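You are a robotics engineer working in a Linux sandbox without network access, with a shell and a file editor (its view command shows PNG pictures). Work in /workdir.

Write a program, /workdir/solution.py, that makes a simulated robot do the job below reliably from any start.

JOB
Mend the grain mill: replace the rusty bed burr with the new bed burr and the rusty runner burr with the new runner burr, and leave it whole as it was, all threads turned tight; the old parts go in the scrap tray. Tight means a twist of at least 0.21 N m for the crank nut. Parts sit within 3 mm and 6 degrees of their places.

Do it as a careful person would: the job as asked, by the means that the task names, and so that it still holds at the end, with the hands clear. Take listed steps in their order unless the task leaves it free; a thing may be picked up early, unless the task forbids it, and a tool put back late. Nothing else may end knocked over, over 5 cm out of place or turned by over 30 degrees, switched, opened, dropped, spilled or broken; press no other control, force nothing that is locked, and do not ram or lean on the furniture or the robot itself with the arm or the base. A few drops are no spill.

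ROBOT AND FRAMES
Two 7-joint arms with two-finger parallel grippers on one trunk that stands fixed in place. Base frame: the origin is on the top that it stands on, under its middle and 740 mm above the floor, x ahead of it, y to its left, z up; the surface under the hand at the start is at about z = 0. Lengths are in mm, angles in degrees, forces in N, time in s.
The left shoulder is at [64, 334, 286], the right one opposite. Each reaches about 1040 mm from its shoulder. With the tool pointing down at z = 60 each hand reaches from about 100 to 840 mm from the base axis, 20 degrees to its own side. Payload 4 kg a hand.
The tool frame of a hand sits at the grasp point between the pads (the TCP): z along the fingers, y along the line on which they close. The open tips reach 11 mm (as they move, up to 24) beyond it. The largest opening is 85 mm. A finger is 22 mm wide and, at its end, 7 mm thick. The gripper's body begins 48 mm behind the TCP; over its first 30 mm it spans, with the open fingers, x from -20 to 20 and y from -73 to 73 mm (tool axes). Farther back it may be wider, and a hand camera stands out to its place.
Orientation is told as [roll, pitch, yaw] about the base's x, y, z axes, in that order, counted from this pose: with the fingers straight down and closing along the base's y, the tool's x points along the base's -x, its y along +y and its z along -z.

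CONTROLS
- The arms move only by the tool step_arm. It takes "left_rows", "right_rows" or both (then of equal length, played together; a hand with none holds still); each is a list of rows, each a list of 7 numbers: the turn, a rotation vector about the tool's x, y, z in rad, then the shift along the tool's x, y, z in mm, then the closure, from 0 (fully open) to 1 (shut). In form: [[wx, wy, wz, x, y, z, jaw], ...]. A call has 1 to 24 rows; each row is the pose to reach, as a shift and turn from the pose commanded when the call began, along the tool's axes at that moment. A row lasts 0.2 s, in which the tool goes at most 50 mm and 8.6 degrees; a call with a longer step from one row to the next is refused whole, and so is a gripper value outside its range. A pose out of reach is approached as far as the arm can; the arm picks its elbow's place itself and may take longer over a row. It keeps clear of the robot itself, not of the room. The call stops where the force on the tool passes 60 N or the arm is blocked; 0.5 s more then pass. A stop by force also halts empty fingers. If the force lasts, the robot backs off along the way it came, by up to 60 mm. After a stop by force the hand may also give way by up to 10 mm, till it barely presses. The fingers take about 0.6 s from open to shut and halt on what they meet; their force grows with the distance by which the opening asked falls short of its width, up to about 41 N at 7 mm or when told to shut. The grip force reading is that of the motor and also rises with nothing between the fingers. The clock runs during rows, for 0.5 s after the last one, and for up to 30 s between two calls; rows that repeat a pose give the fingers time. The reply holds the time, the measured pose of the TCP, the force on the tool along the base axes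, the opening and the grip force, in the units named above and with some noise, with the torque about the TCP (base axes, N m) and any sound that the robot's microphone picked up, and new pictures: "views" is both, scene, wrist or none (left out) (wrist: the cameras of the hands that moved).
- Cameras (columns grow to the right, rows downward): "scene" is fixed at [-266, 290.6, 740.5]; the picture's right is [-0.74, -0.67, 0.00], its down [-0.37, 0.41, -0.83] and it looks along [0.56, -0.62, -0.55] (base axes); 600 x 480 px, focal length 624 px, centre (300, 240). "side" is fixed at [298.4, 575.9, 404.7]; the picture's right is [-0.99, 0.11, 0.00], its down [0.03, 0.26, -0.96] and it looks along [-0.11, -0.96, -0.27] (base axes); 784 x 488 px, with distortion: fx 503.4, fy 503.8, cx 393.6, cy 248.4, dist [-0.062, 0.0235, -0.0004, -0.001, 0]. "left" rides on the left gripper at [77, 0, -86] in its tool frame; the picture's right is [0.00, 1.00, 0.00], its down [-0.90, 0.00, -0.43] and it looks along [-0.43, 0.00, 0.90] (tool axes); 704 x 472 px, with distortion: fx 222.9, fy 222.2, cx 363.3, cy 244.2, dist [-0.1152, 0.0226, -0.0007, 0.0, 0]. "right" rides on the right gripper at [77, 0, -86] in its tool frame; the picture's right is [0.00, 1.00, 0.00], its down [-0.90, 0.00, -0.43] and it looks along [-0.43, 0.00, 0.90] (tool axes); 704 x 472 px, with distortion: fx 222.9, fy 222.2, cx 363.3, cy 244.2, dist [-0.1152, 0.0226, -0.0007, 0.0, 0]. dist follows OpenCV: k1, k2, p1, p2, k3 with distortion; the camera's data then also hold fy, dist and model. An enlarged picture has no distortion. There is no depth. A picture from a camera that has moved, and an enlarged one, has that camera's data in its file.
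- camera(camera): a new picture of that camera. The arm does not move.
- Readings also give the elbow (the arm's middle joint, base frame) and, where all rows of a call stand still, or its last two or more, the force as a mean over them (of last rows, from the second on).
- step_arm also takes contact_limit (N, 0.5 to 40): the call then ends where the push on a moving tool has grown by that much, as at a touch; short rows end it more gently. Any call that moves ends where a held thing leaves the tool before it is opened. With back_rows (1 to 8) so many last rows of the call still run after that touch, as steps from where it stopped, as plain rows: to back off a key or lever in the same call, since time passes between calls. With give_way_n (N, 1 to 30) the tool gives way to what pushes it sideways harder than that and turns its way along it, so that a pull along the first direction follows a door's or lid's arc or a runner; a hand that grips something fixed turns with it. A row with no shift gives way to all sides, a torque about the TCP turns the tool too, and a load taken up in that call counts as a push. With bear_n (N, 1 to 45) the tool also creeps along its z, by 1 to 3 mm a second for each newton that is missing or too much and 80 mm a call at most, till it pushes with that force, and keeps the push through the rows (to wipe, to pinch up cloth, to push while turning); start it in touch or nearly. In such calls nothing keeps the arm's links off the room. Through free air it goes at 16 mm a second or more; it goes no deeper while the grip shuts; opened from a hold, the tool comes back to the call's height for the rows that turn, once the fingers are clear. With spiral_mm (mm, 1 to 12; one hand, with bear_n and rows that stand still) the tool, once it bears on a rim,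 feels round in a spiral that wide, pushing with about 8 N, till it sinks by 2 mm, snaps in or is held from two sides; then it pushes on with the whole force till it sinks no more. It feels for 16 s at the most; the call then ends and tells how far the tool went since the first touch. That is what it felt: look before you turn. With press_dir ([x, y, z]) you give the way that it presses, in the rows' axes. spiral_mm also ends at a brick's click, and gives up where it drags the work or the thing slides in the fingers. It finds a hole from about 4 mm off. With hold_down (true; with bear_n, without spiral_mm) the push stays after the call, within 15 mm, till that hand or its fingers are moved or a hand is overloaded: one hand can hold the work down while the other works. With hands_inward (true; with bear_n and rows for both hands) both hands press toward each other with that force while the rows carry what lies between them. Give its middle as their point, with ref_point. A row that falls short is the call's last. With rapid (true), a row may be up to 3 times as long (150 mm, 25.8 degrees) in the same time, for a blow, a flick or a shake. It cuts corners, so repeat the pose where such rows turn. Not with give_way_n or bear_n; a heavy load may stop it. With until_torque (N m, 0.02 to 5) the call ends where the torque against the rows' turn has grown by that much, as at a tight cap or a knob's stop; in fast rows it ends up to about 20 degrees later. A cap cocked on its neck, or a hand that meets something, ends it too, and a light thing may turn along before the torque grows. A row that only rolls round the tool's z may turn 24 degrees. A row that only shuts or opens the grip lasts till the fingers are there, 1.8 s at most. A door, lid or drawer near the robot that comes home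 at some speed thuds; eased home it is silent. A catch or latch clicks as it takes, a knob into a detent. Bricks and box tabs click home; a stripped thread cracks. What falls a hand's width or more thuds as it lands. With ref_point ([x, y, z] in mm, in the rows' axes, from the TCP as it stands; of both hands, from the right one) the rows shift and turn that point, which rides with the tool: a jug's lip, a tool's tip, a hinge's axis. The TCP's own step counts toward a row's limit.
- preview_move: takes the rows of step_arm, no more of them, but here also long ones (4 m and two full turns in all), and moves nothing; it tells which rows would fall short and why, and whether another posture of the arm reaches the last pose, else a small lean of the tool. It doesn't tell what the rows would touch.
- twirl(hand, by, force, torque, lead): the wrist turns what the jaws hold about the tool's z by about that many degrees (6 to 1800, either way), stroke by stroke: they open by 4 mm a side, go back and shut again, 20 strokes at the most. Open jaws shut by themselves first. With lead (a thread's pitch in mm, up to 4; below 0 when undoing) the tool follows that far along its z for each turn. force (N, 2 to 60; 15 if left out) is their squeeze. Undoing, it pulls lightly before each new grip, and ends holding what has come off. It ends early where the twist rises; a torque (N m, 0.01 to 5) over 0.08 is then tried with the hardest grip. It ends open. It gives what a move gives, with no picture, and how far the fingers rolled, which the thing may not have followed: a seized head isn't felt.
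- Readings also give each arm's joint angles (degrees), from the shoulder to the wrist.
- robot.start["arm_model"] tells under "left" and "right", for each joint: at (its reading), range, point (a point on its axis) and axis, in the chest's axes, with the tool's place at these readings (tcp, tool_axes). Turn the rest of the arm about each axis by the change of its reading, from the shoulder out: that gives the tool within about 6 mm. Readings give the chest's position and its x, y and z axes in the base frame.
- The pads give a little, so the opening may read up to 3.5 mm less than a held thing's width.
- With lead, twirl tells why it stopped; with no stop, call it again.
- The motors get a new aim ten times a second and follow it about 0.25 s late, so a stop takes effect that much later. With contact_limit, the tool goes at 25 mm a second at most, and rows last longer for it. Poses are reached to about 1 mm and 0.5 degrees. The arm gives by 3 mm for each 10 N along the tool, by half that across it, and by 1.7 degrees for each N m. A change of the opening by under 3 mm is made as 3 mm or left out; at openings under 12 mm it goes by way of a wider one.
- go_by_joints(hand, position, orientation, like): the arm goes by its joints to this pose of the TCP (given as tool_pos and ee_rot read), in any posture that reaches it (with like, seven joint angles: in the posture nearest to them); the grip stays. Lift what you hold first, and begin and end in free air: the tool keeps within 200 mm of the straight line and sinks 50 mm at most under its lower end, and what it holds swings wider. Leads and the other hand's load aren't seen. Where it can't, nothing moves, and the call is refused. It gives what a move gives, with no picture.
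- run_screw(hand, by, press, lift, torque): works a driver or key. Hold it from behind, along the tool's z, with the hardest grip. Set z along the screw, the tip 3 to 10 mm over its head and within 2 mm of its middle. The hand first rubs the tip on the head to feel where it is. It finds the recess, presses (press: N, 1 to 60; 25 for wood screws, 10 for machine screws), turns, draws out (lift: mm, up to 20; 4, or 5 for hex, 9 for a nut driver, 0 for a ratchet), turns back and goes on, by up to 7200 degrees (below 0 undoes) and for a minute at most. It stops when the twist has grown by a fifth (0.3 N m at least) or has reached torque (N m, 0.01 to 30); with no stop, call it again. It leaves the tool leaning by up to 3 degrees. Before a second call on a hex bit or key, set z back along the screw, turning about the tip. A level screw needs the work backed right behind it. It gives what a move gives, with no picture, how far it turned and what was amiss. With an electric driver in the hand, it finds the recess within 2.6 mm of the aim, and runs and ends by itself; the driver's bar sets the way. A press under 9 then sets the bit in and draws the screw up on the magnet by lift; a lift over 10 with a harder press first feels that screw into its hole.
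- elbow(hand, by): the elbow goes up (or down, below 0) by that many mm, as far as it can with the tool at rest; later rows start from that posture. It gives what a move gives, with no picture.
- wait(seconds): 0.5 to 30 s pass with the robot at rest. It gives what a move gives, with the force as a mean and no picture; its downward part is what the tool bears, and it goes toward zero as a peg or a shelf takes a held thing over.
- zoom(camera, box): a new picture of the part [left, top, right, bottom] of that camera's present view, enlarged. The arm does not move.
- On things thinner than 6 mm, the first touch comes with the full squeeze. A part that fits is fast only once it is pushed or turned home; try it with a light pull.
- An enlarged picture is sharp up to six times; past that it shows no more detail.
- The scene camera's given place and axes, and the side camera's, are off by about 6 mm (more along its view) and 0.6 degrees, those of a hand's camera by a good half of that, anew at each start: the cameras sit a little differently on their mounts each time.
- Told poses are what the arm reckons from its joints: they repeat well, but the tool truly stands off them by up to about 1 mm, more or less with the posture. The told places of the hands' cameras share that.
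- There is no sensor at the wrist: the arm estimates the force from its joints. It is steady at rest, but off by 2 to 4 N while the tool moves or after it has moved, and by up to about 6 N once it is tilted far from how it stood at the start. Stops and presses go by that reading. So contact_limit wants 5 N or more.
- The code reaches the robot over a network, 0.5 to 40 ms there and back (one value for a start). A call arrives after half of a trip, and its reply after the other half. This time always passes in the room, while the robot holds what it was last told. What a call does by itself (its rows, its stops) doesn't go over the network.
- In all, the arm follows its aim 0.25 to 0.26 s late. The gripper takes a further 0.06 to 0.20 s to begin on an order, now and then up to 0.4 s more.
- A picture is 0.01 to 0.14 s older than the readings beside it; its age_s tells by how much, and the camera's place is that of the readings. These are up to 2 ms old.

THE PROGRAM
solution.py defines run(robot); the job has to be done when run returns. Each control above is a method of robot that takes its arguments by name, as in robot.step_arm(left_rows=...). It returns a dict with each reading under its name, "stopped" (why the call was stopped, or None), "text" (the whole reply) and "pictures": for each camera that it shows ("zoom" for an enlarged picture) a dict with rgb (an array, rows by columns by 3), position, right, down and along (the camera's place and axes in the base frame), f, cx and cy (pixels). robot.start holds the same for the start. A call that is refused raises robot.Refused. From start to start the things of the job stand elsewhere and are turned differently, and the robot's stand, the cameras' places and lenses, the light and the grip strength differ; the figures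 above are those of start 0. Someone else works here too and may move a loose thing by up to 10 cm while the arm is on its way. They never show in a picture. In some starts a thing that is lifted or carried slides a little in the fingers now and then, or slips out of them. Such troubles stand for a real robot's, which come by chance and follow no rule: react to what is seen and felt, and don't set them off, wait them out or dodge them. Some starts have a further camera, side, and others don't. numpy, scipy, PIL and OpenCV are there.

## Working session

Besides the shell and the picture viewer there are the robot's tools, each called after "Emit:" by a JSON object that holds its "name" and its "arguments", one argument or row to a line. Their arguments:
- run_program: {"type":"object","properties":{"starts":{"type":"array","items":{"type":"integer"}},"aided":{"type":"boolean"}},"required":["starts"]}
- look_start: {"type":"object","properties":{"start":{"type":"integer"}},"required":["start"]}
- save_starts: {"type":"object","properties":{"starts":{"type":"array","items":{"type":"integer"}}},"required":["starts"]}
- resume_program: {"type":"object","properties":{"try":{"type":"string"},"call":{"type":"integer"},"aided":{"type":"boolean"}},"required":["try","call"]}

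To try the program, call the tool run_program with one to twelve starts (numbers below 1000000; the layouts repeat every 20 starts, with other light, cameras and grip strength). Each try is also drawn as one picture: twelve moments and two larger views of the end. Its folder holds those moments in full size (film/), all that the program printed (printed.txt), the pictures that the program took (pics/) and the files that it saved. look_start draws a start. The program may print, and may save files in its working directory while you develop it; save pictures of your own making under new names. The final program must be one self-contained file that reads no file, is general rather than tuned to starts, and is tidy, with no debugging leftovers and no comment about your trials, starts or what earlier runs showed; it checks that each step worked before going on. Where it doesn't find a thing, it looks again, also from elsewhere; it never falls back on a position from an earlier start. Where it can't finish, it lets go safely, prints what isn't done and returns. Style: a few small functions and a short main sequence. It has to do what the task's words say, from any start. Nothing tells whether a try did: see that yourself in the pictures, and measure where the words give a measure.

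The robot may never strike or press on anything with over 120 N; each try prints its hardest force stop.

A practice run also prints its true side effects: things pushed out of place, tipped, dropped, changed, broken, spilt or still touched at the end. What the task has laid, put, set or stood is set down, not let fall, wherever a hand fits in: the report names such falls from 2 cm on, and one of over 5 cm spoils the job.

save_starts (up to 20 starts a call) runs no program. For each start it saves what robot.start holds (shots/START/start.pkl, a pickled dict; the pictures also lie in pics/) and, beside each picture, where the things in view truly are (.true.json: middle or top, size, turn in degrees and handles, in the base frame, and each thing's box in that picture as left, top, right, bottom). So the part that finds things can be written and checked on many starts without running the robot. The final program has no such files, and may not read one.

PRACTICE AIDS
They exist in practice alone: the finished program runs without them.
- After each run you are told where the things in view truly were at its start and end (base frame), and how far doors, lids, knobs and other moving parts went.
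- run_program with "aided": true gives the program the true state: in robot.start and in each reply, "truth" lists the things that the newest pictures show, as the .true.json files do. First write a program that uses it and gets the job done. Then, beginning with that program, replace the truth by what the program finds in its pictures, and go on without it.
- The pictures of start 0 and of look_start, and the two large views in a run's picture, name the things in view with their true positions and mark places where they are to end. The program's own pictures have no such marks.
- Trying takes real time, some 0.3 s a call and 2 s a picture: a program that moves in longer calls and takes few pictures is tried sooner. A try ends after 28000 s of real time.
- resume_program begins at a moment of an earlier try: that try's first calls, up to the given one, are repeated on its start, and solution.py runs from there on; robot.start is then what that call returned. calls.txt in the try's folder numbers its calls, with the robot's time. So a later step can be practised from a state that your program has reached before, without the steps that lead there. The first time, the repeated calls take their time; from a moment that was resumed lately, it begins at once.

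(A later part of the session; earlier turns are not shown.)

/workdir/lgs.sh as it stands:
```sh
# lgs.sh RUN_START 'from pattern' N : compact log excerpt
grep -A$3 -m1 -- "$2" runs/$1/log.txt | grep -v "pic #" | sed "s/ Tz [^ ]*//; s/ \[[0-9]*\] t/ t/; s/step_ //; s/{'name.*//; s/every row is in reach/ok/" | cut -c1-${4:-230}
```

```bash
cd /workdir; awk '/FOUND rusty runner/{f=1} f{print; n++} n>95{exit}' runs/018_start144/log.txt | sed 's/ q \[.*\] / /; s/Tz [-0-9.]* //' | cut -c1-175 | grep -v "preview\|pic #"
```

```text
FOUND rusty runner burr err 1.3 lean err 0.6 (124.2 -297.1 31.5 y-111.8 l111.4) {'name': 'rusty runner burr', 'centre': [153.0, -308.0, 19.0], 'size': [58.0, 58.0, 68.0], 'yaw
plan rusty runner burr left grips 10 pairs 0
plan rusty runner burr left grips 3 pairs 0
plan rusty runner burr left grips 10 pairs 42
try 20.6 [-81. 649.  35.  59.  -3.   2.] [-27. 593.  35.  86.  -3.   2.]
try 13.7 [ -81.  641.   35. -111.   -4.  -21.] [-28. 588.  35. -85.  -4. -21.]
try 13.1 [-81. 641.  35.  69.   4.  21.] [-28. 588.  35.  95.   4.  21.]
travel room 20 reach 3 via [125]
  #209 [3315] t418.7 l step_ 15  p [163.2, -278.4, 104.5] r [20.7, 3.8, 167.3] F [-0.8, -1.6, -0.8] w 36.4 gf 0.1  
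sight rusty runner burr 0.27 (126.0 -296.4 31.5 y-114.2 l111.4) TRUE (153.0 -308.0 -15.0 y158 l112)
  #211 [3334] t420.4 l step_ 1  p [164.5, -279.6, 104.7] r [20.7, 3.8, 164.7] F [-0.5, 0.1, -1.1] w 36.4 gf 0.1  
  #212 [3356] t423.9 l step_ 15 contact_limit=8 p [158.6, -304.0, 34.9] r [20.5, 3.6, 165.2] F [0.3, -0.2, -0.1] w 36.4 gf 0.1  
  #213 [3368] t425.3 l step_ 2  p [158.7, -303.9, 34.9] r [20.4, 3.6, 165.2] F [0.8, 0.3, 0.1] w 20.8 gf 42.5  
  #214 [3377] t426.2 l step_ 2  p [161.9, -302.8, 61.2] r [20.1, 4.0, 165.2] F [2.3, 0.1, -6.3] w 20.4 gf 41.5  
try 16.6 [-28. 587.  35.  95.   4.  20.]
travel room 4 reach 3 via [151, 300, 125]
  #217 [3478] t435.2 l step_ 22  p [351.4, -4.5, 259.9] r [4.7, 0.7, -144.5] F [-0.1, -2.0, -4.3] w 20.4 gf 42.2  
  #218 [3500] t438.4 l step_ 13  p [579.1, 54.5, 74.2] r [20.2, 3.5, -112.5] F [-1.1, -0.4, -1.9] w 20.4 gf 42.2  
  #219 [3513] t440.3 l elbow 0  p [579.3, 54.7, 74.2] r [20.1, 3.5, -112.6] F [-2.4, -0.7, -4.1] w 20.4 gf 41.7  left hand out of reach, approached as far as the arm can: row 
  #220 [3525] t442.4 l step_ 10 contact_limit=6 p [579.1, 54.5, 48.7] r [20.6, 3.3, -112.5] F [-1.7, -1.5, -2.7] w 20.4 gf 40.6 stopped in row 8 (left hand): the force on the 
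set down at (566.7 23.3 45.3 y-31.9 l111.7) short 13.6
  #221 [3532] t443.5 l step_ 3  p [578.6, 54.3, 88.3] r [20.4, 3.3, -112.6] F [-0.4, 0.8, -6.4] w 20.4 gf 41.8  
MISHAP something lies where the rusty runner burr was to go
travel room 20 reach 3 via [138]
  #223 [3561] t447.9 l step_ 19  p [363.0, 155.3, 330.5] r [0.0, 0.1, 149.9] F [0.0, -1.6, -4.8] w 20.4 gf 41.2  
try 8.9 [  1. 474.  35. -76.   4.  20.]
travel room 20 reach 3 via [165]
  #225 [3619] t456.5 l step_ 16  p [533.0, 340.6, 75.6] r [20.4, 3.4, 105.5] F [0.2, -1.3, -1.5] w 20.4 gf 40.9  
  #226 [3632] t458.6 l step_ 10 contact_limit=6 p [534.2, 341.0, 48.2] r [20.6, 3.3, 105.2] F [-0.2, -0.9, -4.5] w 20.4 gf 40.9 stopped in row 8 (left hand): the force on the 
set down at (524.9 373.3 44.8 y-174.2 l111.7) short 13.1
  #227 [3640] t459.9 l step_ 3  p [533.1, 340.8, 88.6] r [20.5, 3.4, 105.2] F [1.0, -1.7, -4.7] w 20.4 gf 41.0  
MISHAP something lies where the rusty runner burr was to go
travel room 20 reach 3 via [139]
  #229 [3660] t463.7 l step_ 15  p [362.5, 155.8, 330.4] r [0.1, 0.0, 149.8] F [-0.4, -0.9, -3.1] w 20.4 gf 41.2  
MISHAP the rusty runner burr cannot be brought to its place
travel room 20 reach 3 via []
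  #230 [3719] t469.1 l step_ 1  p [363.1, 155.1, 329.9] r [0.0, 0.3, 150.3] F [-0.5, 0.9, -2.7] w 20.4 gf 41.0  
MISHAP the rusty runner burr cannot be brought to its place
travel room 20 reach 3 via []
  #231 [3771] t474.0 l step_ 1  p [363.1, 154.8, 330.1] r [-0.2, 0.0, 149.8] F [-1.0, -0.2, -3.2] w 20.4 gf 41.0  
MISHAP the rusty runner burr cannot be brought to its place
travel room 20 reach 3 via []
  #232 [3825] t479.1 l step_ 1  p [363.4, 155.0, 330.0] r [0.2, -0.2, 149.8] F [-0.8, -1.1, -4.0] w 20.4 gf 41.2  
MISHAP the rusty runner burr cannot be brought to its place
travel room 20 reach 3 via []
  #233 [3879] t484.2 l step_ 1  p [363.3, 155.0, 330.0] r [0.2, -0.1, 150.3] F [-1.0, -1.3, -4.9] w 20.4 gf 41.4  
MISHAP the rusty runner burr cannot be brought to its place
travel room 20 reach 3 via []
  #234 [3931] t489.0 l step_ 1  p [362.6, 154.6, 329.6] r [-0.2, 0.3, 149.8] F [-0.9, -0.9, -4.0] w 20.4 gf 41.5  
MISHAP the rusty runner burr cannot be brought to its place
travel room 20 reach 3 via []
  #235 [3988] t494.1 l step_ 1  p [363.8, 155.1, 329.8] r [0.0, -0.3, 150.3] F [-1.0, -1.2, -3.7] w 20.4 gf 41.4  
MISHAP the rusty runner burr cannot be brought to its place
travel room 20 reach 3 via []
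  #236 [4028] t499.0 l step_ 1  p [362.7, 154.5, 329.9] r [-0.1, -0.1, 149.7] F [-1.1, -0.1, -4.2] w 20.4 gf 41.2  
MISHAP the rusty runner burr cannot be brought to its place
travel room 20 reach 3 via []
  #237 [4063] t503.6 l step_ 1  p [363.0, 155.7, 330.3] r [0.1, 0.3, 150.1] F [-1.0, -1.8, -4.0] w 20.4 gf 41.4  
MISHAP the rusty runner burr cannot be brought to its place
FAILED scrap rusty runner burr it keeps going wrong
travel room 20 reach 3 via []
  #238 [4099] t508.8 l step_ 1  p [363.6, 154.2, 329.5] r [-0.2, 0.0, 150.0] F [-1.2, -1.2, -3.9] w 20.4 gf 41.1  
  #239 [4133] t513.6 l step_ 2  p [363.6, 154.4, 329.6] r [-0.2, 0.0, 150.1] F [-0.9, -1.1, -4.0] w 20.4 gf 41.2  
  #240 [4170] t518.6 l step_ 22 contact_limit=6 p [363.1, 153.6, 220.5] r [-0.2, 0.0, 150.0] F [0.1, -0.2, -3.6] w 20.0 gf 41.0  
  #241 [4196] t523.6 l step_ 22 contact_limit=6 p [363.4, 154.3, 109.4] r [-0.2, 0.0, 150.1] F [-0.8, -0.8, -2.1] w 20.0 gf 41.5  
  #242 [4204] t525.5 l step_ 18 contact_limit=6 p [364.6, 154.7, 87.7] r [-0.2, -0.1, 150.0] F [-1.6, -0.3, -4.7] w 20.4 gf 40.8 stopped in row 7 (left hand): the force on the
  #243 [4216] t526.6 l step_ 2  p [363.8, 154.8, 87.6] r [-0.1, -0.1, 150.0] F [-1.3, -1.1, -1.5] w 36.0 gf 0.1  
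  #244 [4235] t528.4 l step_ 5  p [363.4, 154.8, 167.7] r [-0.1, -0.1, 150.0] F [0.2, -0.4, -1.8] w 36.0 gf 0.0  
===== scrap rusty bed burr after call 244 t 528.4
plan rusty bed burr left grips 18 pairs 222
try 20.9 [-75. 474. 116.  45.  27.   0.] [-77. 743.  28. -13.  27.   0.]
travel room 20 reach 3 via [252]
  #247 [4264] t531.6 l step_ 12  p [184.9, -127.7, 232.0] r [0.0, 27.0, 150.4] F [-0.8, -0.8, -1.9] w 74.0 gf 0.2  
sight rusty bed burr 0.68 (190.2 -130.7 92.0 y0.2 l0.0) TRUE (190.0 -130.0 92.0 y-90 l0)
  #249 [4288] t533.8 l step_ 1  p [183.9, -128.2, 231.9] r [0.0, 27.0, 149.9] F [-2.6, 0.0, -0.5] w 74.0 gf 0.1  
  #250 [4333] t538.7 l step_ 22 contact_limit=8 p [184.5, -127.6, 124.7] r [0.0, 26.9, 150.4] F [0.2, -1.2, 0.6] w 74.0 gf 0.0  
  #251 [4340] t539.7 l step_ 2 contact_limit=8 p [184.5, -127.4, 116.2] r [0.1, 27.0, 150.0] F [-0.7, -0.2, -1.2] w 74.0 gf 0.1  
  #252 [4361] t541.8 l step_ 2  p [184.3, -127.4, 116.4] r [-0.1, 27.1, 149.9] F [0.8, 0.3, 1.9] w 58.0 gf 39.6  
  #253 [4384] t543.5 l step_ 6  p [183.6, -126.8, 223.2] r [0.2, 27.0, 150.0] F [-2.4, -1.0, -3.3] w 58.0 gf 39.7  
try 20.9 [-77. 743.  28. -13.  27.  -0.]
travel room 20 reach 3 via [273]
```

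```bash
cd /workdir; python3 - <<'EOF'
import cv2,numpy as np
def row(fs,h=260):
    ims=[cv2.imread(f) for f in fs]; ims=[cv2.resize(i,(int(i.shape[1]*h/i.shape[0]),h)) for i in ims]; return np.hstack(ims)
R=[row(['runs/018_start152/e107.jpg','runs/018_start157/e118.jpg']),row(['runs/018_start140/e153.jpg','runs/018_start140/e206.jpg']),row(['runs/018_start140/e238.jpg','runs/018_start140/e336.jpg'])]
w=max(r.shape[1] for r in R); cv2.imwrite('tmp/a.png',np.vstack([np.pad(r,((0,0),(0,w-r.shape[1]),(0,0))) for r in R]))
EOF
grep -h "^likely\|^examined" runs/018_start140/log.txt | sed "s/{'name.*//" | cut -c1-130; grep -h "^likely\|^examined" runs/018_start157/log.txt | sed "s/{'name.*//" | cut -c1-130 | tail -30 | head -12
```

```text
likely crank 0.40 [ 191. -182.  176.] TRUE (215.6 -447.0 -5.0 y88 l131)
examined crank 0.20 [ 191. -182.  176.] (205.1 -167.1 166.8 y-81.8 l112.5) middle [ 195. -182.  159.] 
likely crank 0.26 [ 225. -358.   11.] TRUE (215.6 -447.0 -5.0 y88 l131)
examined crank 0.21 [ 225. -358.   11.] (256.1 -366.0 16.3 y-173.3 l62.7) middle [ 257. -384.   25.] 
likely crank 0.29 [ 232. -455.   11.] TRUE (215.6 -447.0 -5.0 y88 l131)
examined crank 0.33 [ 232. -455.   11.] (232.3 -451.9 19.2 y86.8 l129.8) middle [ 217. -449.    6.] 
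likely crank 0.21 [ 280. -158.   11.] TRUE (215.6 -447.0 -5.0 y88 l131)
examined crank 0.18 [ 280. -158.   11.] (261.5 -165.8 14.3 y-96.9 l73.1) middle [ 242. -164.   20.] 
likely crank 0.47 [ 112. -542.   11.] TRUE (185.7 -431.4 -6.0 y74 l137)
examined crank 0.42 [ 112. -542.   11.] (115.5 -547.4 24.7 y-21.3 l127.0) middle [ 122. -533.   13.] 
likely crank 0.56 [ 192. -608.   11.] TRUE (181.6 -433.5 -10.0 y81 l166)
examined crank 0.38 [ 192. -608.   11.] (186.3 -610.4 20.5 y130.4 l127.0) middle [ 192. -595.    8.] 
likely crank 0.63 [ 150. -590.   11.] TRUE (174.8 -431.9 -10.0 y77 l165)
examined crank 0.40 [ 150. -590.   11.] (140.1 -583.8 30.2 y136.0 l127.5) middle [ 149. -570.   18.] 
likely crank 0.64 [ 148. -588.   11.] TRUE (174.8 -431.9 -10.0 y77 l165)
examined crank 0.40 [ 148. -588.   11.] (139.1 -585.3 27.7 y137.4 l127.5) middle [ 148. -572.   16.] 
likely crank 0.64 [ 148. -590.   11.] TRUE (174.8 -431.9 -10.0 y77 l165)
examined crank 0.40 [ 148. -590.   11.] (140.0 -585.0 27.7 y140.2 l127.1) middle [ 149. -572.   16.] 
likely crank 0.68 [ 370. -118.   11.] TRUE (366.3 -117.4 0.0 y-82 l0)
examined crank 0.48 [ 370. -118.   11.] (365.5 -117.2 0.7 y-82.5 l2.8) middle [ 366. -118.   21.] 
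likely hopper 0.29 [345. -90.  44.] TRUE (210.0 -126.0 129.5 y-93 l65)
examined hopper 0.04 [345. -90.  44.] (316.0 -151.8 63.9 y172.6 l109.3) middle [ 316. -116.   51.] 
likely hopper 0.27 [ 248. -250.   44.] TRUE (210.0 -126.0 129.5 y-93 l65)
examined hopper 0.04 [ 248. -250.   44.] (252.3 -282.8 40.3 y-12.0 l93.3) middle [ 252. -244.   38.] 
likely hopper 0.40 [ 239. -130.  128.] TRUE (210.0 -126.0 129.5 y-93 l65)
examined hopper 0.12 [ 239. -130.  128.] (225.0 -128.5 158.7 y46.9 l180.0) middle [ 225. -128.  120.] 
likely hopper 0.27 [ 138. -102.   44.] TRUE (210.0 -126.0 129.5 y-93 l65)
examined hopper 0.16 [ 138. -102.   44.] (201.3 -65.6 46.9 y-178.8 l91.3) middle [ 201. -104.   46.] 
likely hopper 0.25 [ 208. -132.  204.] TRUE (210.0 -126.0 129.5 y-93 l65)
examined hopper 0.16 [ 208. -132.  204.] (179.8 -129.1 203.1 y117.6 l121.8) middle [ 212. -131.  183.] 
```

View /workdir/tmp/a.png

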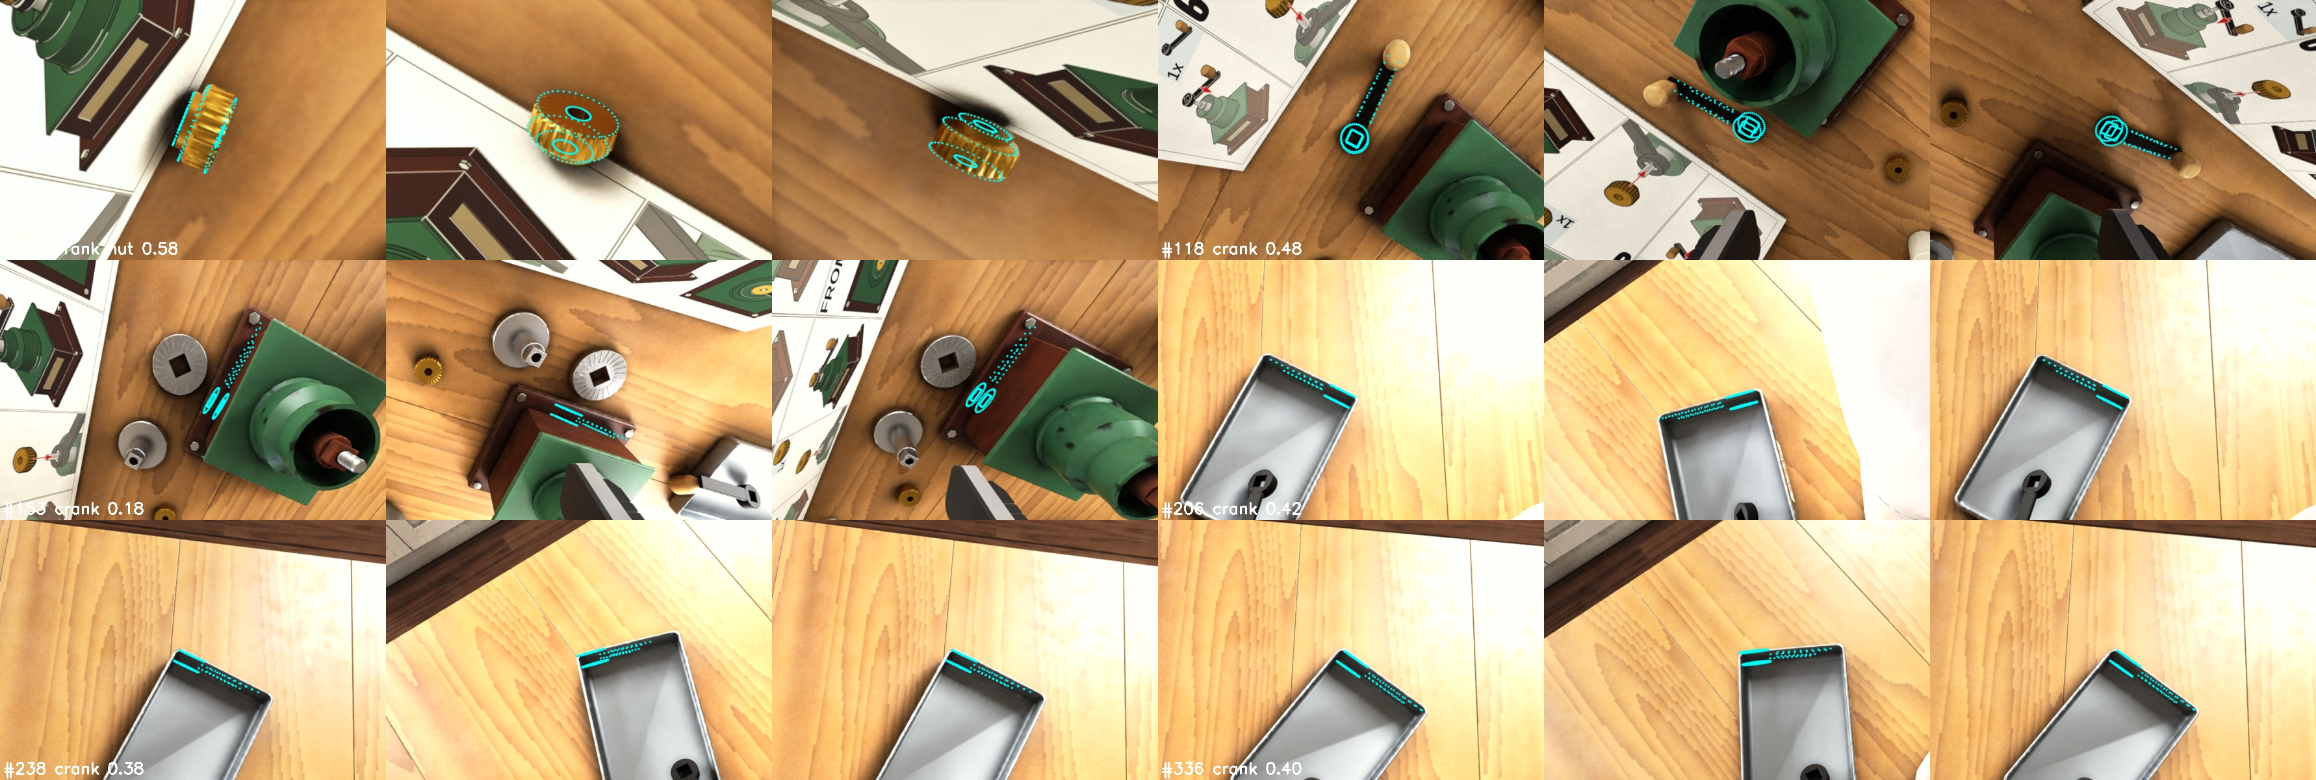

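```bash
cd /workdir; for d in runs/014_* runs/015_*; do echo -n "$(grep -c slipped $d/printed.txt) "; done; echo; cat src/d_parts.py
```

```text
0 2 1 1 0 3 0 0 1 0 1 0 0 0 0 0 0 0 0 6 0 0 0 0 
# ---------------------------------------------------------------- the things

@dataclass(eq=False)
class Handle:
    """A cylinder of a part that the fingers can take."""
    width: float
    tip_z: float        # height of the fingertips over its foot
    foot: np.ndarray = field(default_factory=lambda: np.eye(4))
    headings: tuple = tuple(range(0, 360, 10))
    tilts: tuple = tuple(range(-117, 118, 9))
    slant: float = 27   # the tilt from which on the fingertips reach past its axis

    def grips(self, **choice):
        """Tool poses on it, in the part's frame, for all or the chosen headings and tilts."""
        found, tip = [], finger_reach(self.width)
        for tilt in choice.get("tilts", self.tilts):
            tool = tool_pose([0, 0, 0], 0, tilt)
            on_axis = apply(tool, np.array([-np.clip(tilt / 9, -7, 7), 0, tip - max(abs(tilt) - self.slant, 0) / 9]))
            lowest = apply(tool, np.array([[-11, 0, tip], [11, 0, tip]]))[:, 2].min()
            found.append(shifted(tool, [-on_axis[0], -on_axis[1], self.tip_z - lowest]))
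        turns = np.array([self.foot @ pose([0, 0, 0], heading) for heading in choice.get("headings", self.headings)])
        return (turns[:, None] @ found).reshape(-1, 4, 4)


@dataclass(eq=False)
class Part:
    name: str
    colour: str
    seat_z: float       # height of its underside in the mill
    handles: list       # the first is the one to mount it by
    tilts: tuple        # of the hand that mounts it; a tilt lets the spindle pass the palm
    period: float       # the turn after which it looks the same, 0 if it is round
    solids: list        # upright prisms round it: x, half length, radius, height
    walls: list         # its round walls, the widest first: x, radius, bottom, top
    outline: np.ndarray
    pose: np.ndarray = None
    missing: bool = False   # then pose is only where it was last believed to be
    yaw: float = 0.0        # of its seat

    @property
    def height(self):
        return max(solid[3] for solid in self.solids)

    @property
    def radius(self):
        return self.solids[0][2]

    @property
    def middle(self):
        return self.solids[0][3] / 2 * UP

    @cached_property
    def core(self):
        """Points inside it."""
        return np.array([[x + a * np.cos(k), 0, height * (k % 3 + 1) / 4] + 0.7 * radius * unit(15 * k)
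                         for x, a, radius, height in self.solids[:2] for k in range(24)])

    @cached_property
    def shell(self):
        """Its outermost points."""
        rims = [circle(radius, z, count=24)[:, :3] + [x, 0, 0] for x, radius, *ends in self.walls for z in ends]
        points = np.vstack([self.outline[:, :3], *rims])
        return points[ConvexHull(points).vertices]

    def balls(self, where):
        """Balls that cover it at a pose: x, y, z, radius and the half height that it fills when upright."""
        found = []
        for x, a, radius, height in self.solids:
            half = height / (2 + 2 * int(height / radius / 1.2))
            for u, z in product(np.linspace(-a, a, a // 7 + 1), np.arange(half, height, 2 * half)):
                found.append((*apply(where, np.array([x + u, 0, z])), np.hypot(radius, half), half))
        return np.array(found)

    def hull(self, where):
        return apply(where, self.shell)

    def underside(self, where):
        return self.hull(where)[:, 2].min()

    def lose(self, where, how):
        self.pose, self.missing = where, True
        raise Failed(f"the {self.name} {how}")


def both_ways(width, tip_z, height):
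    return [Handle(width, tip_z), Handle(width, tip_z, pose(height * UP, pitch=180))]


def bed_burr(name, colour):
    outline = np.vstack([circle(28.8, 12, 1, 1), circle(29, 0, -1, 1), box(18.5, 18.5, 12), box(18.5, 18.5, 0, -1)])
    return Part(name, colour, 92, both_ways(58, 1.2, 12), (27,), 90, [(0, 0, 29, 12)], [(0, 29, 0, 12)], outline)


def runner_burr(name, colour):
    outline = np.vstack([circle(28.6, 12, 1, 1), circle(29, 0, -1, 1, 20), circle(10, 58, 1, 1, 20), box(14, 14, 68),
                         circle(4.4, 68, count=20), circle(4.4, 0, -1, count=10)])
    return Part(name, colour, 104, [Handle(20, 31), Handle(58, -2)], (38, 20, 0), 90, [(0, 0, 29, 12), (0, 0, 10, 68)],
                [(0, 29, 0, 12), (0, 10, 14, 58)], outline)


def mill_hopper():
    outline = np.vstack([circle(28.5, 77.7, 1, 1), circle(25.7, 77.7), circle(39, 0, -1, 1)])
    walls = [(0, 36, 4, 40), (0, 26.5, 49, 73)]
    return Part("hopper", "green", PLATE_Z, [Handle(57, 58)], (0,), 0, [(0, 0, 39, 77)], walls, outline)


def mill_crank():
    faces = [[circle(15, z, face, face < 0), box(14.5, 14.5, z, face)] for z, face in ((12, 1), (0, -1))]
    bar = [line([18, 8 * side, z], [x, 6.3 * side, z], face, (0, side * (face < 0), 0))
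           for side in (-1, 1) for x, z, face in ((72, 7.5, 1), (92, 3.5, -1))]
    handles = [Handle(30, 2, headings=(-10, 0, 10), tilts=(0, 14, 28)),
               Handle(30, 2, headings=(165, 180, 195), tilts=(0, -14, -28)), Handle(22, 17, pose([85, 0, 0]), slant=54),
               Handle(22, 8, pose([85, 0, 40], pitch=180), (-10, 0, 10, 170, 180, 190), range(-36, 37, 9)),
               Handle(22, 6, pose([85, 0, 40], pitch=180), (80, 90, 100, 260, 270, 280), (-63, -54, 54, 63))]
    solids = [(0, 0, 15, 12), (45, 33, 8, 8), (85, 0, 11, 40)]
    return Part("crank", "black", 162, handles, (0,), 360, solids, [(0, 15, 0, 12), (85, 11, 18, 38)],
                np.vstack([*faces[0], *faces[1], *bar]))


def crank_nut():
    outline = np.vstack([circle(4.3, 15), circle(14.3, 15), circle(14.3, 4, -1), circle(10, 0, -1), circle(4.3, 0, -1)])
    return Part("crank nut", "brass", 174, both_ways(29, 3.5, 15), (0,), 0, [(0, 0, 14.5, 15)],
                [(0, 14.7, 4, 15), (0, 10, 0, 4)], outline)


def frame(length, width, band):
    return lambda x, y: strip(-length - band, length + band, 0, width + band)(x, y) & ~strip(-length, length, 0, width)(x, y)


TIP = np.vstack([circle(3, 0), circle(4, -1, count=20)])
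TRAY_RIM = box(199, 119, 22, count=20)
DISC_MARKS = [("steel", 12, ring(15, 27), 1), ("steel", 4, ring(34, 44), -1)]
MILL_MARKS = [("green", PLATE_Z, strip(-58, 58, 0, 58), 0.7), ("green", PLATE_Z, frame(68, 68, 20), -0.4),
              ("brass", TIP_Z, ring(5, 12), 0.3)]
TRAY_MARKS = [("steel", 10, strip(-88, 88, 0, 48), 0.7), ("steel", 15, frame(106, 66, 16), -0.7),
              ("wood", 10, strip(-88, 88, 0, 48), -0.3), ("wood", 15, frame(106, 66, 16), 0.3)]
LEAFLET_MARKS = [("paper", 8, strip(4, 16, 0, 205), 0.5), ("paper", 45, strip(30, 36, 0, 205), 0.2),
                 ("wood", 0, strip(-22, -6, 0, 205), 0.3), ("paper", 0, strip(-22, -6, 0, 205), -0.3),
                 ("paper", 8, strip(4, 16, 220, 250), -0.3), ("paper", 45, strip(30, 36, 220, 250), -0.2)]

# Obstacles are upright prisms with rounded corners: x, y, half length, half width, radius, height.
MILL_SOLIDS = [(0, 0, 80, 80, 0, 18), (0, 0, 64, 64, 0, PLATE_Z), (0, 0, 0, 0, 33, 92), (0, 0, 0, 0, 13, 104),
               (0, 0, 0, 0, 4, TIP_Z)]
TRAY_SOLIDS = [(0, 59, 100, 0, 2, 22), (0, -59, 100, 0, 2, 22), (99, 0, 0, 60, 2, 22), (-99, 0, 0, 60, 2, 22)]
TRAY_INSIDE = [(0, 0, 100, 60, 0, 22)]
LEAFLET_SOLIDS = [(100 + 9 * k, 0, 100 - 9 * k, 212, 0, 25 * k + 18) for k in range(11)]
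TRUNK_SOLIDS = [(60, 330, 0, 0, 50, 999), (60, -330, 0, 0, 50, 999), (0, 0, 0, 0, 48, 110), (-20, 0, 90, 35, 0, 130),
                (-60, 0, 65, 0, 22, 200), (-80, 0, 65, 0, 22, 300), (-100, 0, 65, 0, 22, 999)]


def placed(where, solids):
    """Solids in the base frame: x, y, half length, half width, radius, top, yaw."""
    return [(*apply(where, np.array([x, y, 0.0]))[:2], a, b, radius, where[2, 3] + height, yaw_of(where))
            for x, y, a, b, radius, height in solids]


def bounds(part):
    """A part as obstacles."""
    if lean_of(part.pose) < 10:
        return placed(part.pose, [(x, 0, a, 0, radius, height) for x, a, radius, height in part.solids])
    return [(x, y, 0, 0, radius, z + radius, 0) for x, y, z, radius, _ in part.balls(part.pose)]


def beside(points, obstacles):
    """Level distance from each point to each obstacle, below 0 inside it."""
    x, y, a, b, radius, _, yaw = np.array(obstacles, np.float32).T
    dx, dy = points[..., :1] - x, points[..., 1:2] - y
    c, s = np.cos(np.radians(yaw)), np.sin(np.radians(yaw))
    u, v = abs(c * dx + s * dy) - a, abs(c * dy - s * dx) - b
    return np.where(np.minimum(u, v) > 0, np.hypot(u, v), np.maximum(u, v)) - radius


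def clearance(tools, balls, obstacles):
    """Least room between the obstacles and balls (x, y, z, radius, half height) that ride with each tool pose."""
    points = carried(tools, balls[:, :3]).astype(np.float32)
    over = points[..., 2:] - balls[:, 4:] - np.array(obstacles)[:, 5]
    return np.maximum(beside(points, obstacles) - balls[:, 3:4], over).min((1, 2))


def finger_reach(width):
    return np.interp(width, [17, 29, 42, 59, 72, 85], [24.7, 24, 22.6, 19.6, 16, 11])


def hand_balls(width):
    """The hand and wrist as balls in the tool frame; the first is the camera."""
    tip, half = finger_reach(width), width / 2
    balls = [(77, 0, -100, 28), (0, 0, -62, 20), (0, 0, -100, 42), (0, 0, -135, 42)]
    balls += [(0, 0, z, 48) for z in range(-170, -330, -38)]
    for side in (-1, 1):
        balls += [(x, side * (half + 4), tip - back, 4) for x in (-7, 7) for back in (4, 15, 27)]
        balls += [(0, side * (half + 12), tip - 42, 13), (0, side * (half / 2 + 32), -62, 20), (45, side * 20, -160, 32)]
    return np.array([(*ball, ball[3]) for ball in balls], float)
```

```bash
cd /workdir; cat src/a_base.py src/c_fit.py; cat t_cases.py t_fail3.py f4.sh | cut -c1-260
```

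```text
"""Mend the grain mill: swap both rusty burrs for the new ones and put it together again.

Lengths are in mm and angles in degrees, in the base frame. A pose is a 4 x 4 matrix. A part's
frame lies at the middle of its underside. A hand's heading is the way that its camera stands
out, and its tilt is how far the fingers point that way.
"""
from dataclasses import dataclass, field
from functools import cached_property, partial
from itertools import chain, product

import cv2
import numpy as np
from scipy.optimize import least_squares
from scipy.spatial import ConvexHull
from scipy.spatial.transform import Rotation

UP = np.array([0.0, 0.0, 1.0])
TIP_Z = 189.0      # top of the spindle
PLATE_Z = 81.0     # top of the mill's box
CELL = 2.5         # of the table maps
GRID_X, GRID_Y = np.meshgrid(np.arange(-100, 760, CELL), np.arange(-680, 680, CELL))
GRID = np.dstack([GRID_X, GRID_Y, 0 * GRID_X])


class Failed(Exception):
    """A step went wrong; it may work when it is started anew."""


class Hopeless(Exception):
    """The job cannot be finished."""


# ---------------------------------------------------------------- geometry

def wrap(angle, period=360):
    return (angle + period / 2) % period - period / 2


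def unit(heading):
    return np.array([np.cos(np.radians(heading)), np.sin(np.radians(heading)), 0.0 * heading])


def bearing(vector):
    return np.degrees(np.arctan2(vector[1], vector[0]))


def pose(position, yaw=0.0, pitch=0.0, roll=0.0):
    matrix = np.eye(4)
    matrix[:3, :3] = Rotation.from_euler("xyz", [roll, pitch, yaw], degrees=True).as_matrix()
    matrix[:3, 3] = position
    return matrix


def tool_pose(position, heading, tilt=0.0, roll=0.0):
    return pose(position, heading + 180, tilt, roll) @ np.diag([-1.0, 1.0, -1.0, 1.0])


def tool_angles(tool):
    """Heading, tilt and roll of a tool pose."""
    roll, tilt, yaw = Rotation.from_matrix(tool[:3, :3] * [-1, 1, -1]).as_euler("xyz", degrees=True)
    return yaw + 180, tilt, roll


def shifted(matrix, by):
    return pose(by) @ matrix


def apply(matrix, points):
    return points @ matrix[:3, :3].T + matrix[:3, 3]


def yaw_of(matrix):
    return bearing(matrix[:3, 0])


def lean_of(matrix):
    return np.degrees(np.arccos(np.clip(matrix[2, 2], -1, 1)))


def likeness(tools, tool):
    """1 for the same pose, and little once it is 50 mm or 25 degrees away."""
    cosine = (np.einsum("...ij,ij->...", tools[..., :3, :3], tool[:3, :3]) - 1) / 2
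    return np.exp(-((tools - tool)[..., :3, 3] ** 2).sum(-1) / 35 ** 2 - 20 * (1 - cosine))


def gap(a, b):
    """Level distance between two poses."""
    return np.linalg.norm(a[:2, 3] - b[:2, 3])

# ---------------------------------------------------------------- fitting outlines
# An outline has a row for each point on an edge: the point, the edge's direction and the normals
# of the two faces that meet there. The point shows if one of those is turned to the camera.

def circle(radius, z, face=1, side=0, count=40):
    out = np.array([unit(a) for a in np.arange(count) * 360 / count])
    return np.hstack([out * radius + z * UP, np.cross(UP, out), np.tile(face * UP, (count, 1)), side * out])


def line(start, end, face=1, side=(0, 0, 0), count=10):
    way = np.subtract(end, start)
    return np.array([[*(start + way * k), *(way / np.linalg.norm(way)), *(face * UP), *side]
                     for k in np.linspace(0.08, 0.92, count)])


def box(length, width, z, face=1, count=10):
    corners = np.array([[1, 1, 1], [-1, 1, 1], [-1, -1, 1], [1, -1, 1]]) * [length / 2, width / 2, z]
    return np.vstack([line(corners[i - 1], corners[i], face, count=count) for i in range(4)])


def carried(poses, points):
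    """The points as each of the poses places them."""
    return points @ poses[:, :3, :3].transpose(0, 2, 1) + poses[:, None, :3, 3]


def in_batches(function, poses):
    return np.hstack([function(some) for some in np.array_split(poses, len(poses) // 400 + 1)])


def edge_meter(view, near, blur):
    """A function that tells how well points with directions lie on the picture's edges, for many poses."""
    sigma = max(blur * view.scale(near), 0.8)
    image = cv2.GaussianBlur(np.log(view.rgb + 25), (0, 0), sigma)
    gx, gy = (cv2.Sobel(image, -1, *d, scale=sigma / 8) for d in ((1, 0), (0, 1)))
    tensor = np.dstack([(gx * gx).sum(2), (gx * gy).sum(2), (gy * gy).sum(2)])

    def meter(poses, points, ways):
        pixels, ahead = (view.project(carried(poses, some)).astype(np.float32) for some in (points, points + ways))
        tx, ty = (ahead - pixels).transpose(2, 0, 1)
        xx, xy, yy = view.sample(tensor, pixels).transpose(2, 0, 1) / (tx * tx + ty * ty + 1e-9)
        across = np.sqrt(np.maximum(ty * ty * xx - 2 * tx * ty * xy + tx * tx * yy, 0))
        along = np.sqrt(np.maximum(tx * tx * xx + 2 * tx * ty * xy + ty * ty * yy, 0))
        return np.maximum(across - along, 0) / (across + 0.08)
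    return meter


def eyes_of(view, poses):
    """The camera's place in the frame of each pose."""
    return np.einsum("kij,ki->kj", poses[:, :3, :3], view.position - poses[:, :3, 3])


def showing(outline, eyes):
    points, _, *normals = np.split(outline, 4, axis=1)
    return np.any([eyes @ normal.T > (points * normal).sum(1) for normal in normals], 0)


def on_edges(view, outline, poses, blur):
    """How well an outline lies on the picture's edges at each pose, from 0 to 1."""
    meter = edge_meter(view, poses[0, :3, 3], blur)

    def mean(some):
        shown = showing(outline, eyes_of(view, some))
        return (meter(some, outline[:, :3], outline[:, 3:6]) * shown).sum(1) / np.maximum(shown.sum(1), 1)
    return in_batches(mean, poses)


def varied(poses, changes, pivot=np.zeros(3)):
    """Poses shifted (first three columns) and turned (last three) about a point of their own frame."""
    changes = np.array(changes, float)
    result = np.broadcast_to(poses, (len(changes), 4, 4)).copy()
    middles = carried(result, pivot[None])[:, 0] + changes[:, :3]
    result[:, :3, :3] = Rotation.from_rotvec(np.radians(changes[:, 3:])).as_matrix() @ result[:, :3, :3]
    result[:, :3, 3] = middles - result[:, :3, :3] @ pivot
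    return result


def fit(view, outline, guess, span=10.0, turn=0.0):
    """Slide an outline over the picture, within span and turn of the guess: its score and pose."""
    rough = max(span / 12, 0.3)
    for blur, reach, swing in ((rough, span, turn), (0.4, 1.5 * rough, turn), (0.18, 0.5, min(turn, 3)),
                               (0.18, 0.12, min(turn, 0.6))):
        steps = np.linspace(-reach, reach, 25 if reach == span else 9)
        yaws = np.linspace(-swing, swing, 31 if swing > 3 else 9 if swing else 1)
        poses = varied(guess, [[x, y, 0, 0, 0, yaw] for x in steps for y in steps for yaw in yaws])
        scores = on_edges(view, outline, poses, blur)
        guess = poses[scores.argmax()]
    return float(scores.max()), guess


# ---------------------------------------------------------------- fitting a part in any attitude

def all_edges(part, eyes):
    """A part's outline and the contours of its round walls, for many eyes: points, directions and which show."""
    x, radius, z = np.array([(x, radius * side, z) for x, radius, low, high in part.walls
                             for z in np.arange(low + 1.5, high, 4) for side in (-1, 1)]).T
    axis, outline = np.c_[x, 0 * x, z], part.outline[::2]
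    out = np.cross(UP, eyes[:, None] - axis)
    contours = axis + out * (radius / np.linalg.norm(out, axis=2))[..., None]
    points = np.hstack([np.broadcast_to(outline[:, :3], (len(eyes), len(outline), 3)), contours])
    _, widest, low, high = part.walls[0]
    share = ((low + high) / 2 - points[..., 2:]) / (eyes[:, None, 2:] - points[..., 2:])
    hidden = (share[..., 0] > 0) & (np.linalg.norm((points + share * (eyes[:, None] - points))[..., :2], axis=2) < widest - 1)
    shown = np.hstack([showing(outline, eyes), np.ones(contours.shape[:2], bool)]) & ~hidden
    return points, np.vstack([outline[:, 3:6], np.tile(UP, (len(axis), 1))]), shown


def stands_out(view, part, poses, step):
    """How much more of the part's colour lies just inside its silhouette than just outside it."""
    ray = poses[:, :3, 3].mean(0) - view.position
    ways = np.cross(ray, unit(np.arange(0, 360, 22.5)).T @ view.axes.T)
    ways /= np.linalg.norm(ways, axis=1, keepdims=True)
    points = carried(poses, part.shell[::2])
    rim = np.take_along_axis(points, (points @ ways.T).argmax(1)[..., None], 1)
    return (view.shows(part.colour, rim - step * ways) - view.shows(part.colour, rim + step * ways)).mean(1)


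def weigh(views, part, poses, blur):
    """For each pose, how well its edges and colour match the pictures, and the share of its edges that shows."""
    def evidence(view, meter, some):
        points, ways, shown = all_edges(part, eyes_of(view, some))
        edges = (meter(some, points, ways) * shown).sum(1) / shown.sum(1)
        score = edges * (1 + view.shows(part.colour, carried(some, part.core)).mean(1)) / 2
        if part.colour != "steel":      # steel mirrors the colour of the table
            score += (stands_out(view, part, some, 1.5 + blur) - 0.3) / 5
        return score, shown.mean(1)
    near = poses[:, :3, 3].mean(0)
    return np.mean([in_batches(partial(evidence, view, edge_meter(view, near, blur)), poses) for view in views], 0)


def evolve(views, part, poses, freedom, random):
    """Keep the best poses and vary them ever less, till one is left."""
    for blur, keep, brood in ((3, 200, 1), (2.5, 100, 20), (1.8, 40, 30), (1.2, 16, 60), (0.8, 8, 100), (0.5, 4, 150),
                              (0.4, 1, 200)):
        changes = random.normal(size=(len(poses), brood, 6)) * blur * np.array(freedom)
        changes *= random.uniform(size=(1, brood, 1)) * (np.arange(brood) > 0)[:, None]
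        poses = varied(np.repeat(poses, brood, 0), changes.reshape(-1, 6), part.middle)
        scores, shown = weigh(views, part, poses, blur)
        sunk = np.maximum(-carried(poses, part.shell[::3])[..., 2].min(1) - 2 * blur, 0)
        worth = ((scores - 0.08 - sunk / 50) * np.sqrt(shown)).reshape(-1, brood)
        best = np.argsort(-worth.max(1))[:keep]
        poses = poses[best * brood + worth[best].argmax(1)]
    return poses[0]


def verdict(views, part, where):
    """How well all pictures agree with a pose if each may be a little off: its worth, its score and the pose."""
    steps = np.linspace(-2.5, 2.5, 11)
    poses = varied(where, [[x, y, 0, 0, 0, 0] for x in steps for y in steps])
    scores, shown = np.array([weigh([view], part, poses, 0.35).max(1) for view in views]).T
    score = float(np.exp(np.log(np.maximum(scores, 0.02)).mean()))
    return (score - 0.08) * np.sqrt(shown.mean()), score, where


def resting_poses(part, point, floor, random, count=9000):
    """Random poses near a point, in which a part rests on a floor with a face of its hull."""
    hull = ConvexHull(part.shell)
    corners = hull.points[hull.simplices]
    areas = np.linalg.norm(np.cross(corners[:, 1] - corners[:, 0], corners[:, 2] - corners[:, 0]), axis=1)
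    faces = hull.equations[random.choice(len(areas), count, p=areas / areas.sum())]
    faces[::4] = [0, 0, -1, 0]
    poses = np.tile(np.eye(4), (count, 1, 1))
    angles = [-bearing(faces.T), 180 - np.degrees(np.arccos(np.clip(faces[:, 2], -1, 1))), random.uniform(0, 360, count)]
    poses[:, :3, :3] = Rotation.from_euler("zyz", np.transpose(angles), degrees=True).as_matrix()
    poses[:, :3, 3] = point + random.normal(size=(count, 3)) * 11 - poses[:, :3, :3] @ part.middle
    poses[:, 2, 3] = floor - faces[:, 3]
    return poses


def fit_freely(views, part, point, floor):
    """Fit a part near a point to several pictures, resting either way round or else leaning: its score and pose."""
    random, sliding, tipping = np.random.default_rng(0), (1.5, 1.5, 0, 0, 0, 5), (1.2, 1.2, 1.2, 3, 3, 3)
    poses = resting_poses(part, point, floor, random)
    first = evolve(views, part, poses, sliding, random)
    second = evolve(views, part, poses[poses[:, :3, 2] @ first[:3, 2] < 0.5], sliding, random)
    resting = max((verdict(views, part, where) for where in (first, second)), key=lambda found: found[0])
    poses[::6] = resting[2]
    poses = varied(poses, random.normal(size=(len(poses), 6)) * [4, 4, 7, 20, 20, 10] + [0, 0, 5, 0, 0, 0], part.middle)
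    leaning = verdict(views, part, evolve(views, part, poses, tipping, random))
    _FREE[:] = [verdict(views, part, first), verdict(views, part, second), leaning]  # DEV
    LOG("free fits", *["%.3f %.2f %s" % (*f[:2], P(f[2])) for f in _FREE])  # DEV
    return (leaning if leaning[0] > 1.15 * resting[0] else resting)[1:]
# turn every search result of a dev run into a mock case: python3 t_cases.py RUN
import sys,glob,re,pickle,os,numpy as np
exec(open('tl.py').read())
NAMES=dict(zip(['crank nut','crank','hopper','rusty runner burr','rusty bed burr','new runner burr','new bed burr'],['nut','crank','hopper','old_runner','old_bed','new_runner','new_bed']))
for d in sorted(glob.glob('runs/%s_start*'%sys.argv[1])):
    L=open(d+'/log.txt').read().split('\n'); n=0; stage=None; last=None; K=int(d.split('start')[1])%20; slipped=False
    for l in L:
        m=re.match(r'  #(\d+)',l)
        if m: n=int(m.group(1))
        if l.startswith('====='): stage=l.split(' after')[0][6:]; done=False
        if l.startswith('FOUND') and stage.split()[0] in('take_off','scrap','mount','fasten') and not done:
            f=min((f for f in glob.glob(d+'/e*.pkl') if int(f[-7:-4])>n-2),key=lambda f:abs(int(f[-7:-4])-n-1),default=None)
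            e=pickle.load(open(f,'rb')); s=pickle.load(open(d+'/state_%s.pkl'%stage.replace(' ','_'),'rb')); name=NAMES[e['name']]
            poses=[p[0] for p in s['parts']]; poses[list(NAMES.values()).index(name)]=e['found']; done=True
            o=[x for x in s['others'] if np.hypot(x[0]-s['tray'][0,3],x[1]-s['tray'][1,3])>30]
            pickle.dump((s['mill'],s['tray'],o,poses,name,K,stage.split()[0] in('mount','fasten'),s['bare']),open('tmp/mock/r%s_%s.pkl'%(d[-3:],name),'wb')); print(d[-3:],name,P(e['found']),f[-8:],'|',l[6:70])
import sys
src=open('t_mock.py').read(); src=src[:src.index('for K in [int')]
exec(src)
for f in sys.argv[1:]:
    mill,tray,others,poses,name,K,late,*bare=pickle.load(open(f,'rb')); r=Mock(K); b=Bench(Arm(r,'left'),Arm(r,'right')); survey(b)
    for p,w in zip(b.parts,poses): p.pose=w
    if bare: b.mill,b.tray,b.others,b.bare=mill,tray,others,bare[0]
    part=getattr(b,name); print('==',f,K,P(part.pose),'mill',mill[:2,3])
    for arm in (b.left,b.right):
      for h in part.handles:
        T=part.pose@h.grips(); balls=hand_balls(h.width+16); floor=part.underside(part.pose)
        low=(T[:,2,:3]@balls[:,:3].T+T[:,2,3:]-balls[:,3]).min(1)-floor; ok=(low>.3)&(abs(T[:,2,1])<.42); T=T[ok]
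        if not len(T): print('  ',arm.side,h.width,'none above floor'); continue
        reach=np.minimum(arm.reach(T),arm.reach(pose(110*UP)@T)); O=b.obstacles(part); room=clearance(T,balls,O); k=np.minimum(reach,room).argmax()
        pts=apply(T[k],balls[:,:3]); d=np.maximum(beside(pts,O)-balls[:,3:4],pts[:,2:]-balls[:,4:]-np.array(O)[:,5]); i,j=np.unravel_index(d.argmin(),d.shape)
        print('  ',arm.side,h.width,'n',len(T),'fine',((reach>3)&(room>3)).sum(),'best reach %.0f room %.1f'%(reach[k],room[k]),np.round(arm.polar(T[k])[3:]),'ball',balls[i,:4],'obst',np.round(O[j]),'max room %.0f'%room.max())
# replay failed MC cases compactly
n=0; A=""; B=""; for f in "$@"; do n=$((n+1)); if [ $((n%2)) = 1 ]; then A="$A $f"; else B="$B $f"; fi; done
(timeout 560 python3 t_fail4.py $A > tmp/mc1.txt 2>&1 & timeout 560 python3 t_fail4.py $B > tmp/mc2.txt 2>&1; wait)
cat tmp/mc1.txt tmp/mc2.txt | grep "^==\|nudged\|set down\|^ok\|FAIL\|MISHAP\|Error\|line" | sed 's/ short.*//' | cut -c1-150 | awk '!($0 in seen) || /^ok|FAIL/ {print} {seen[$0]=1} /^==/ {delete seen}'
```

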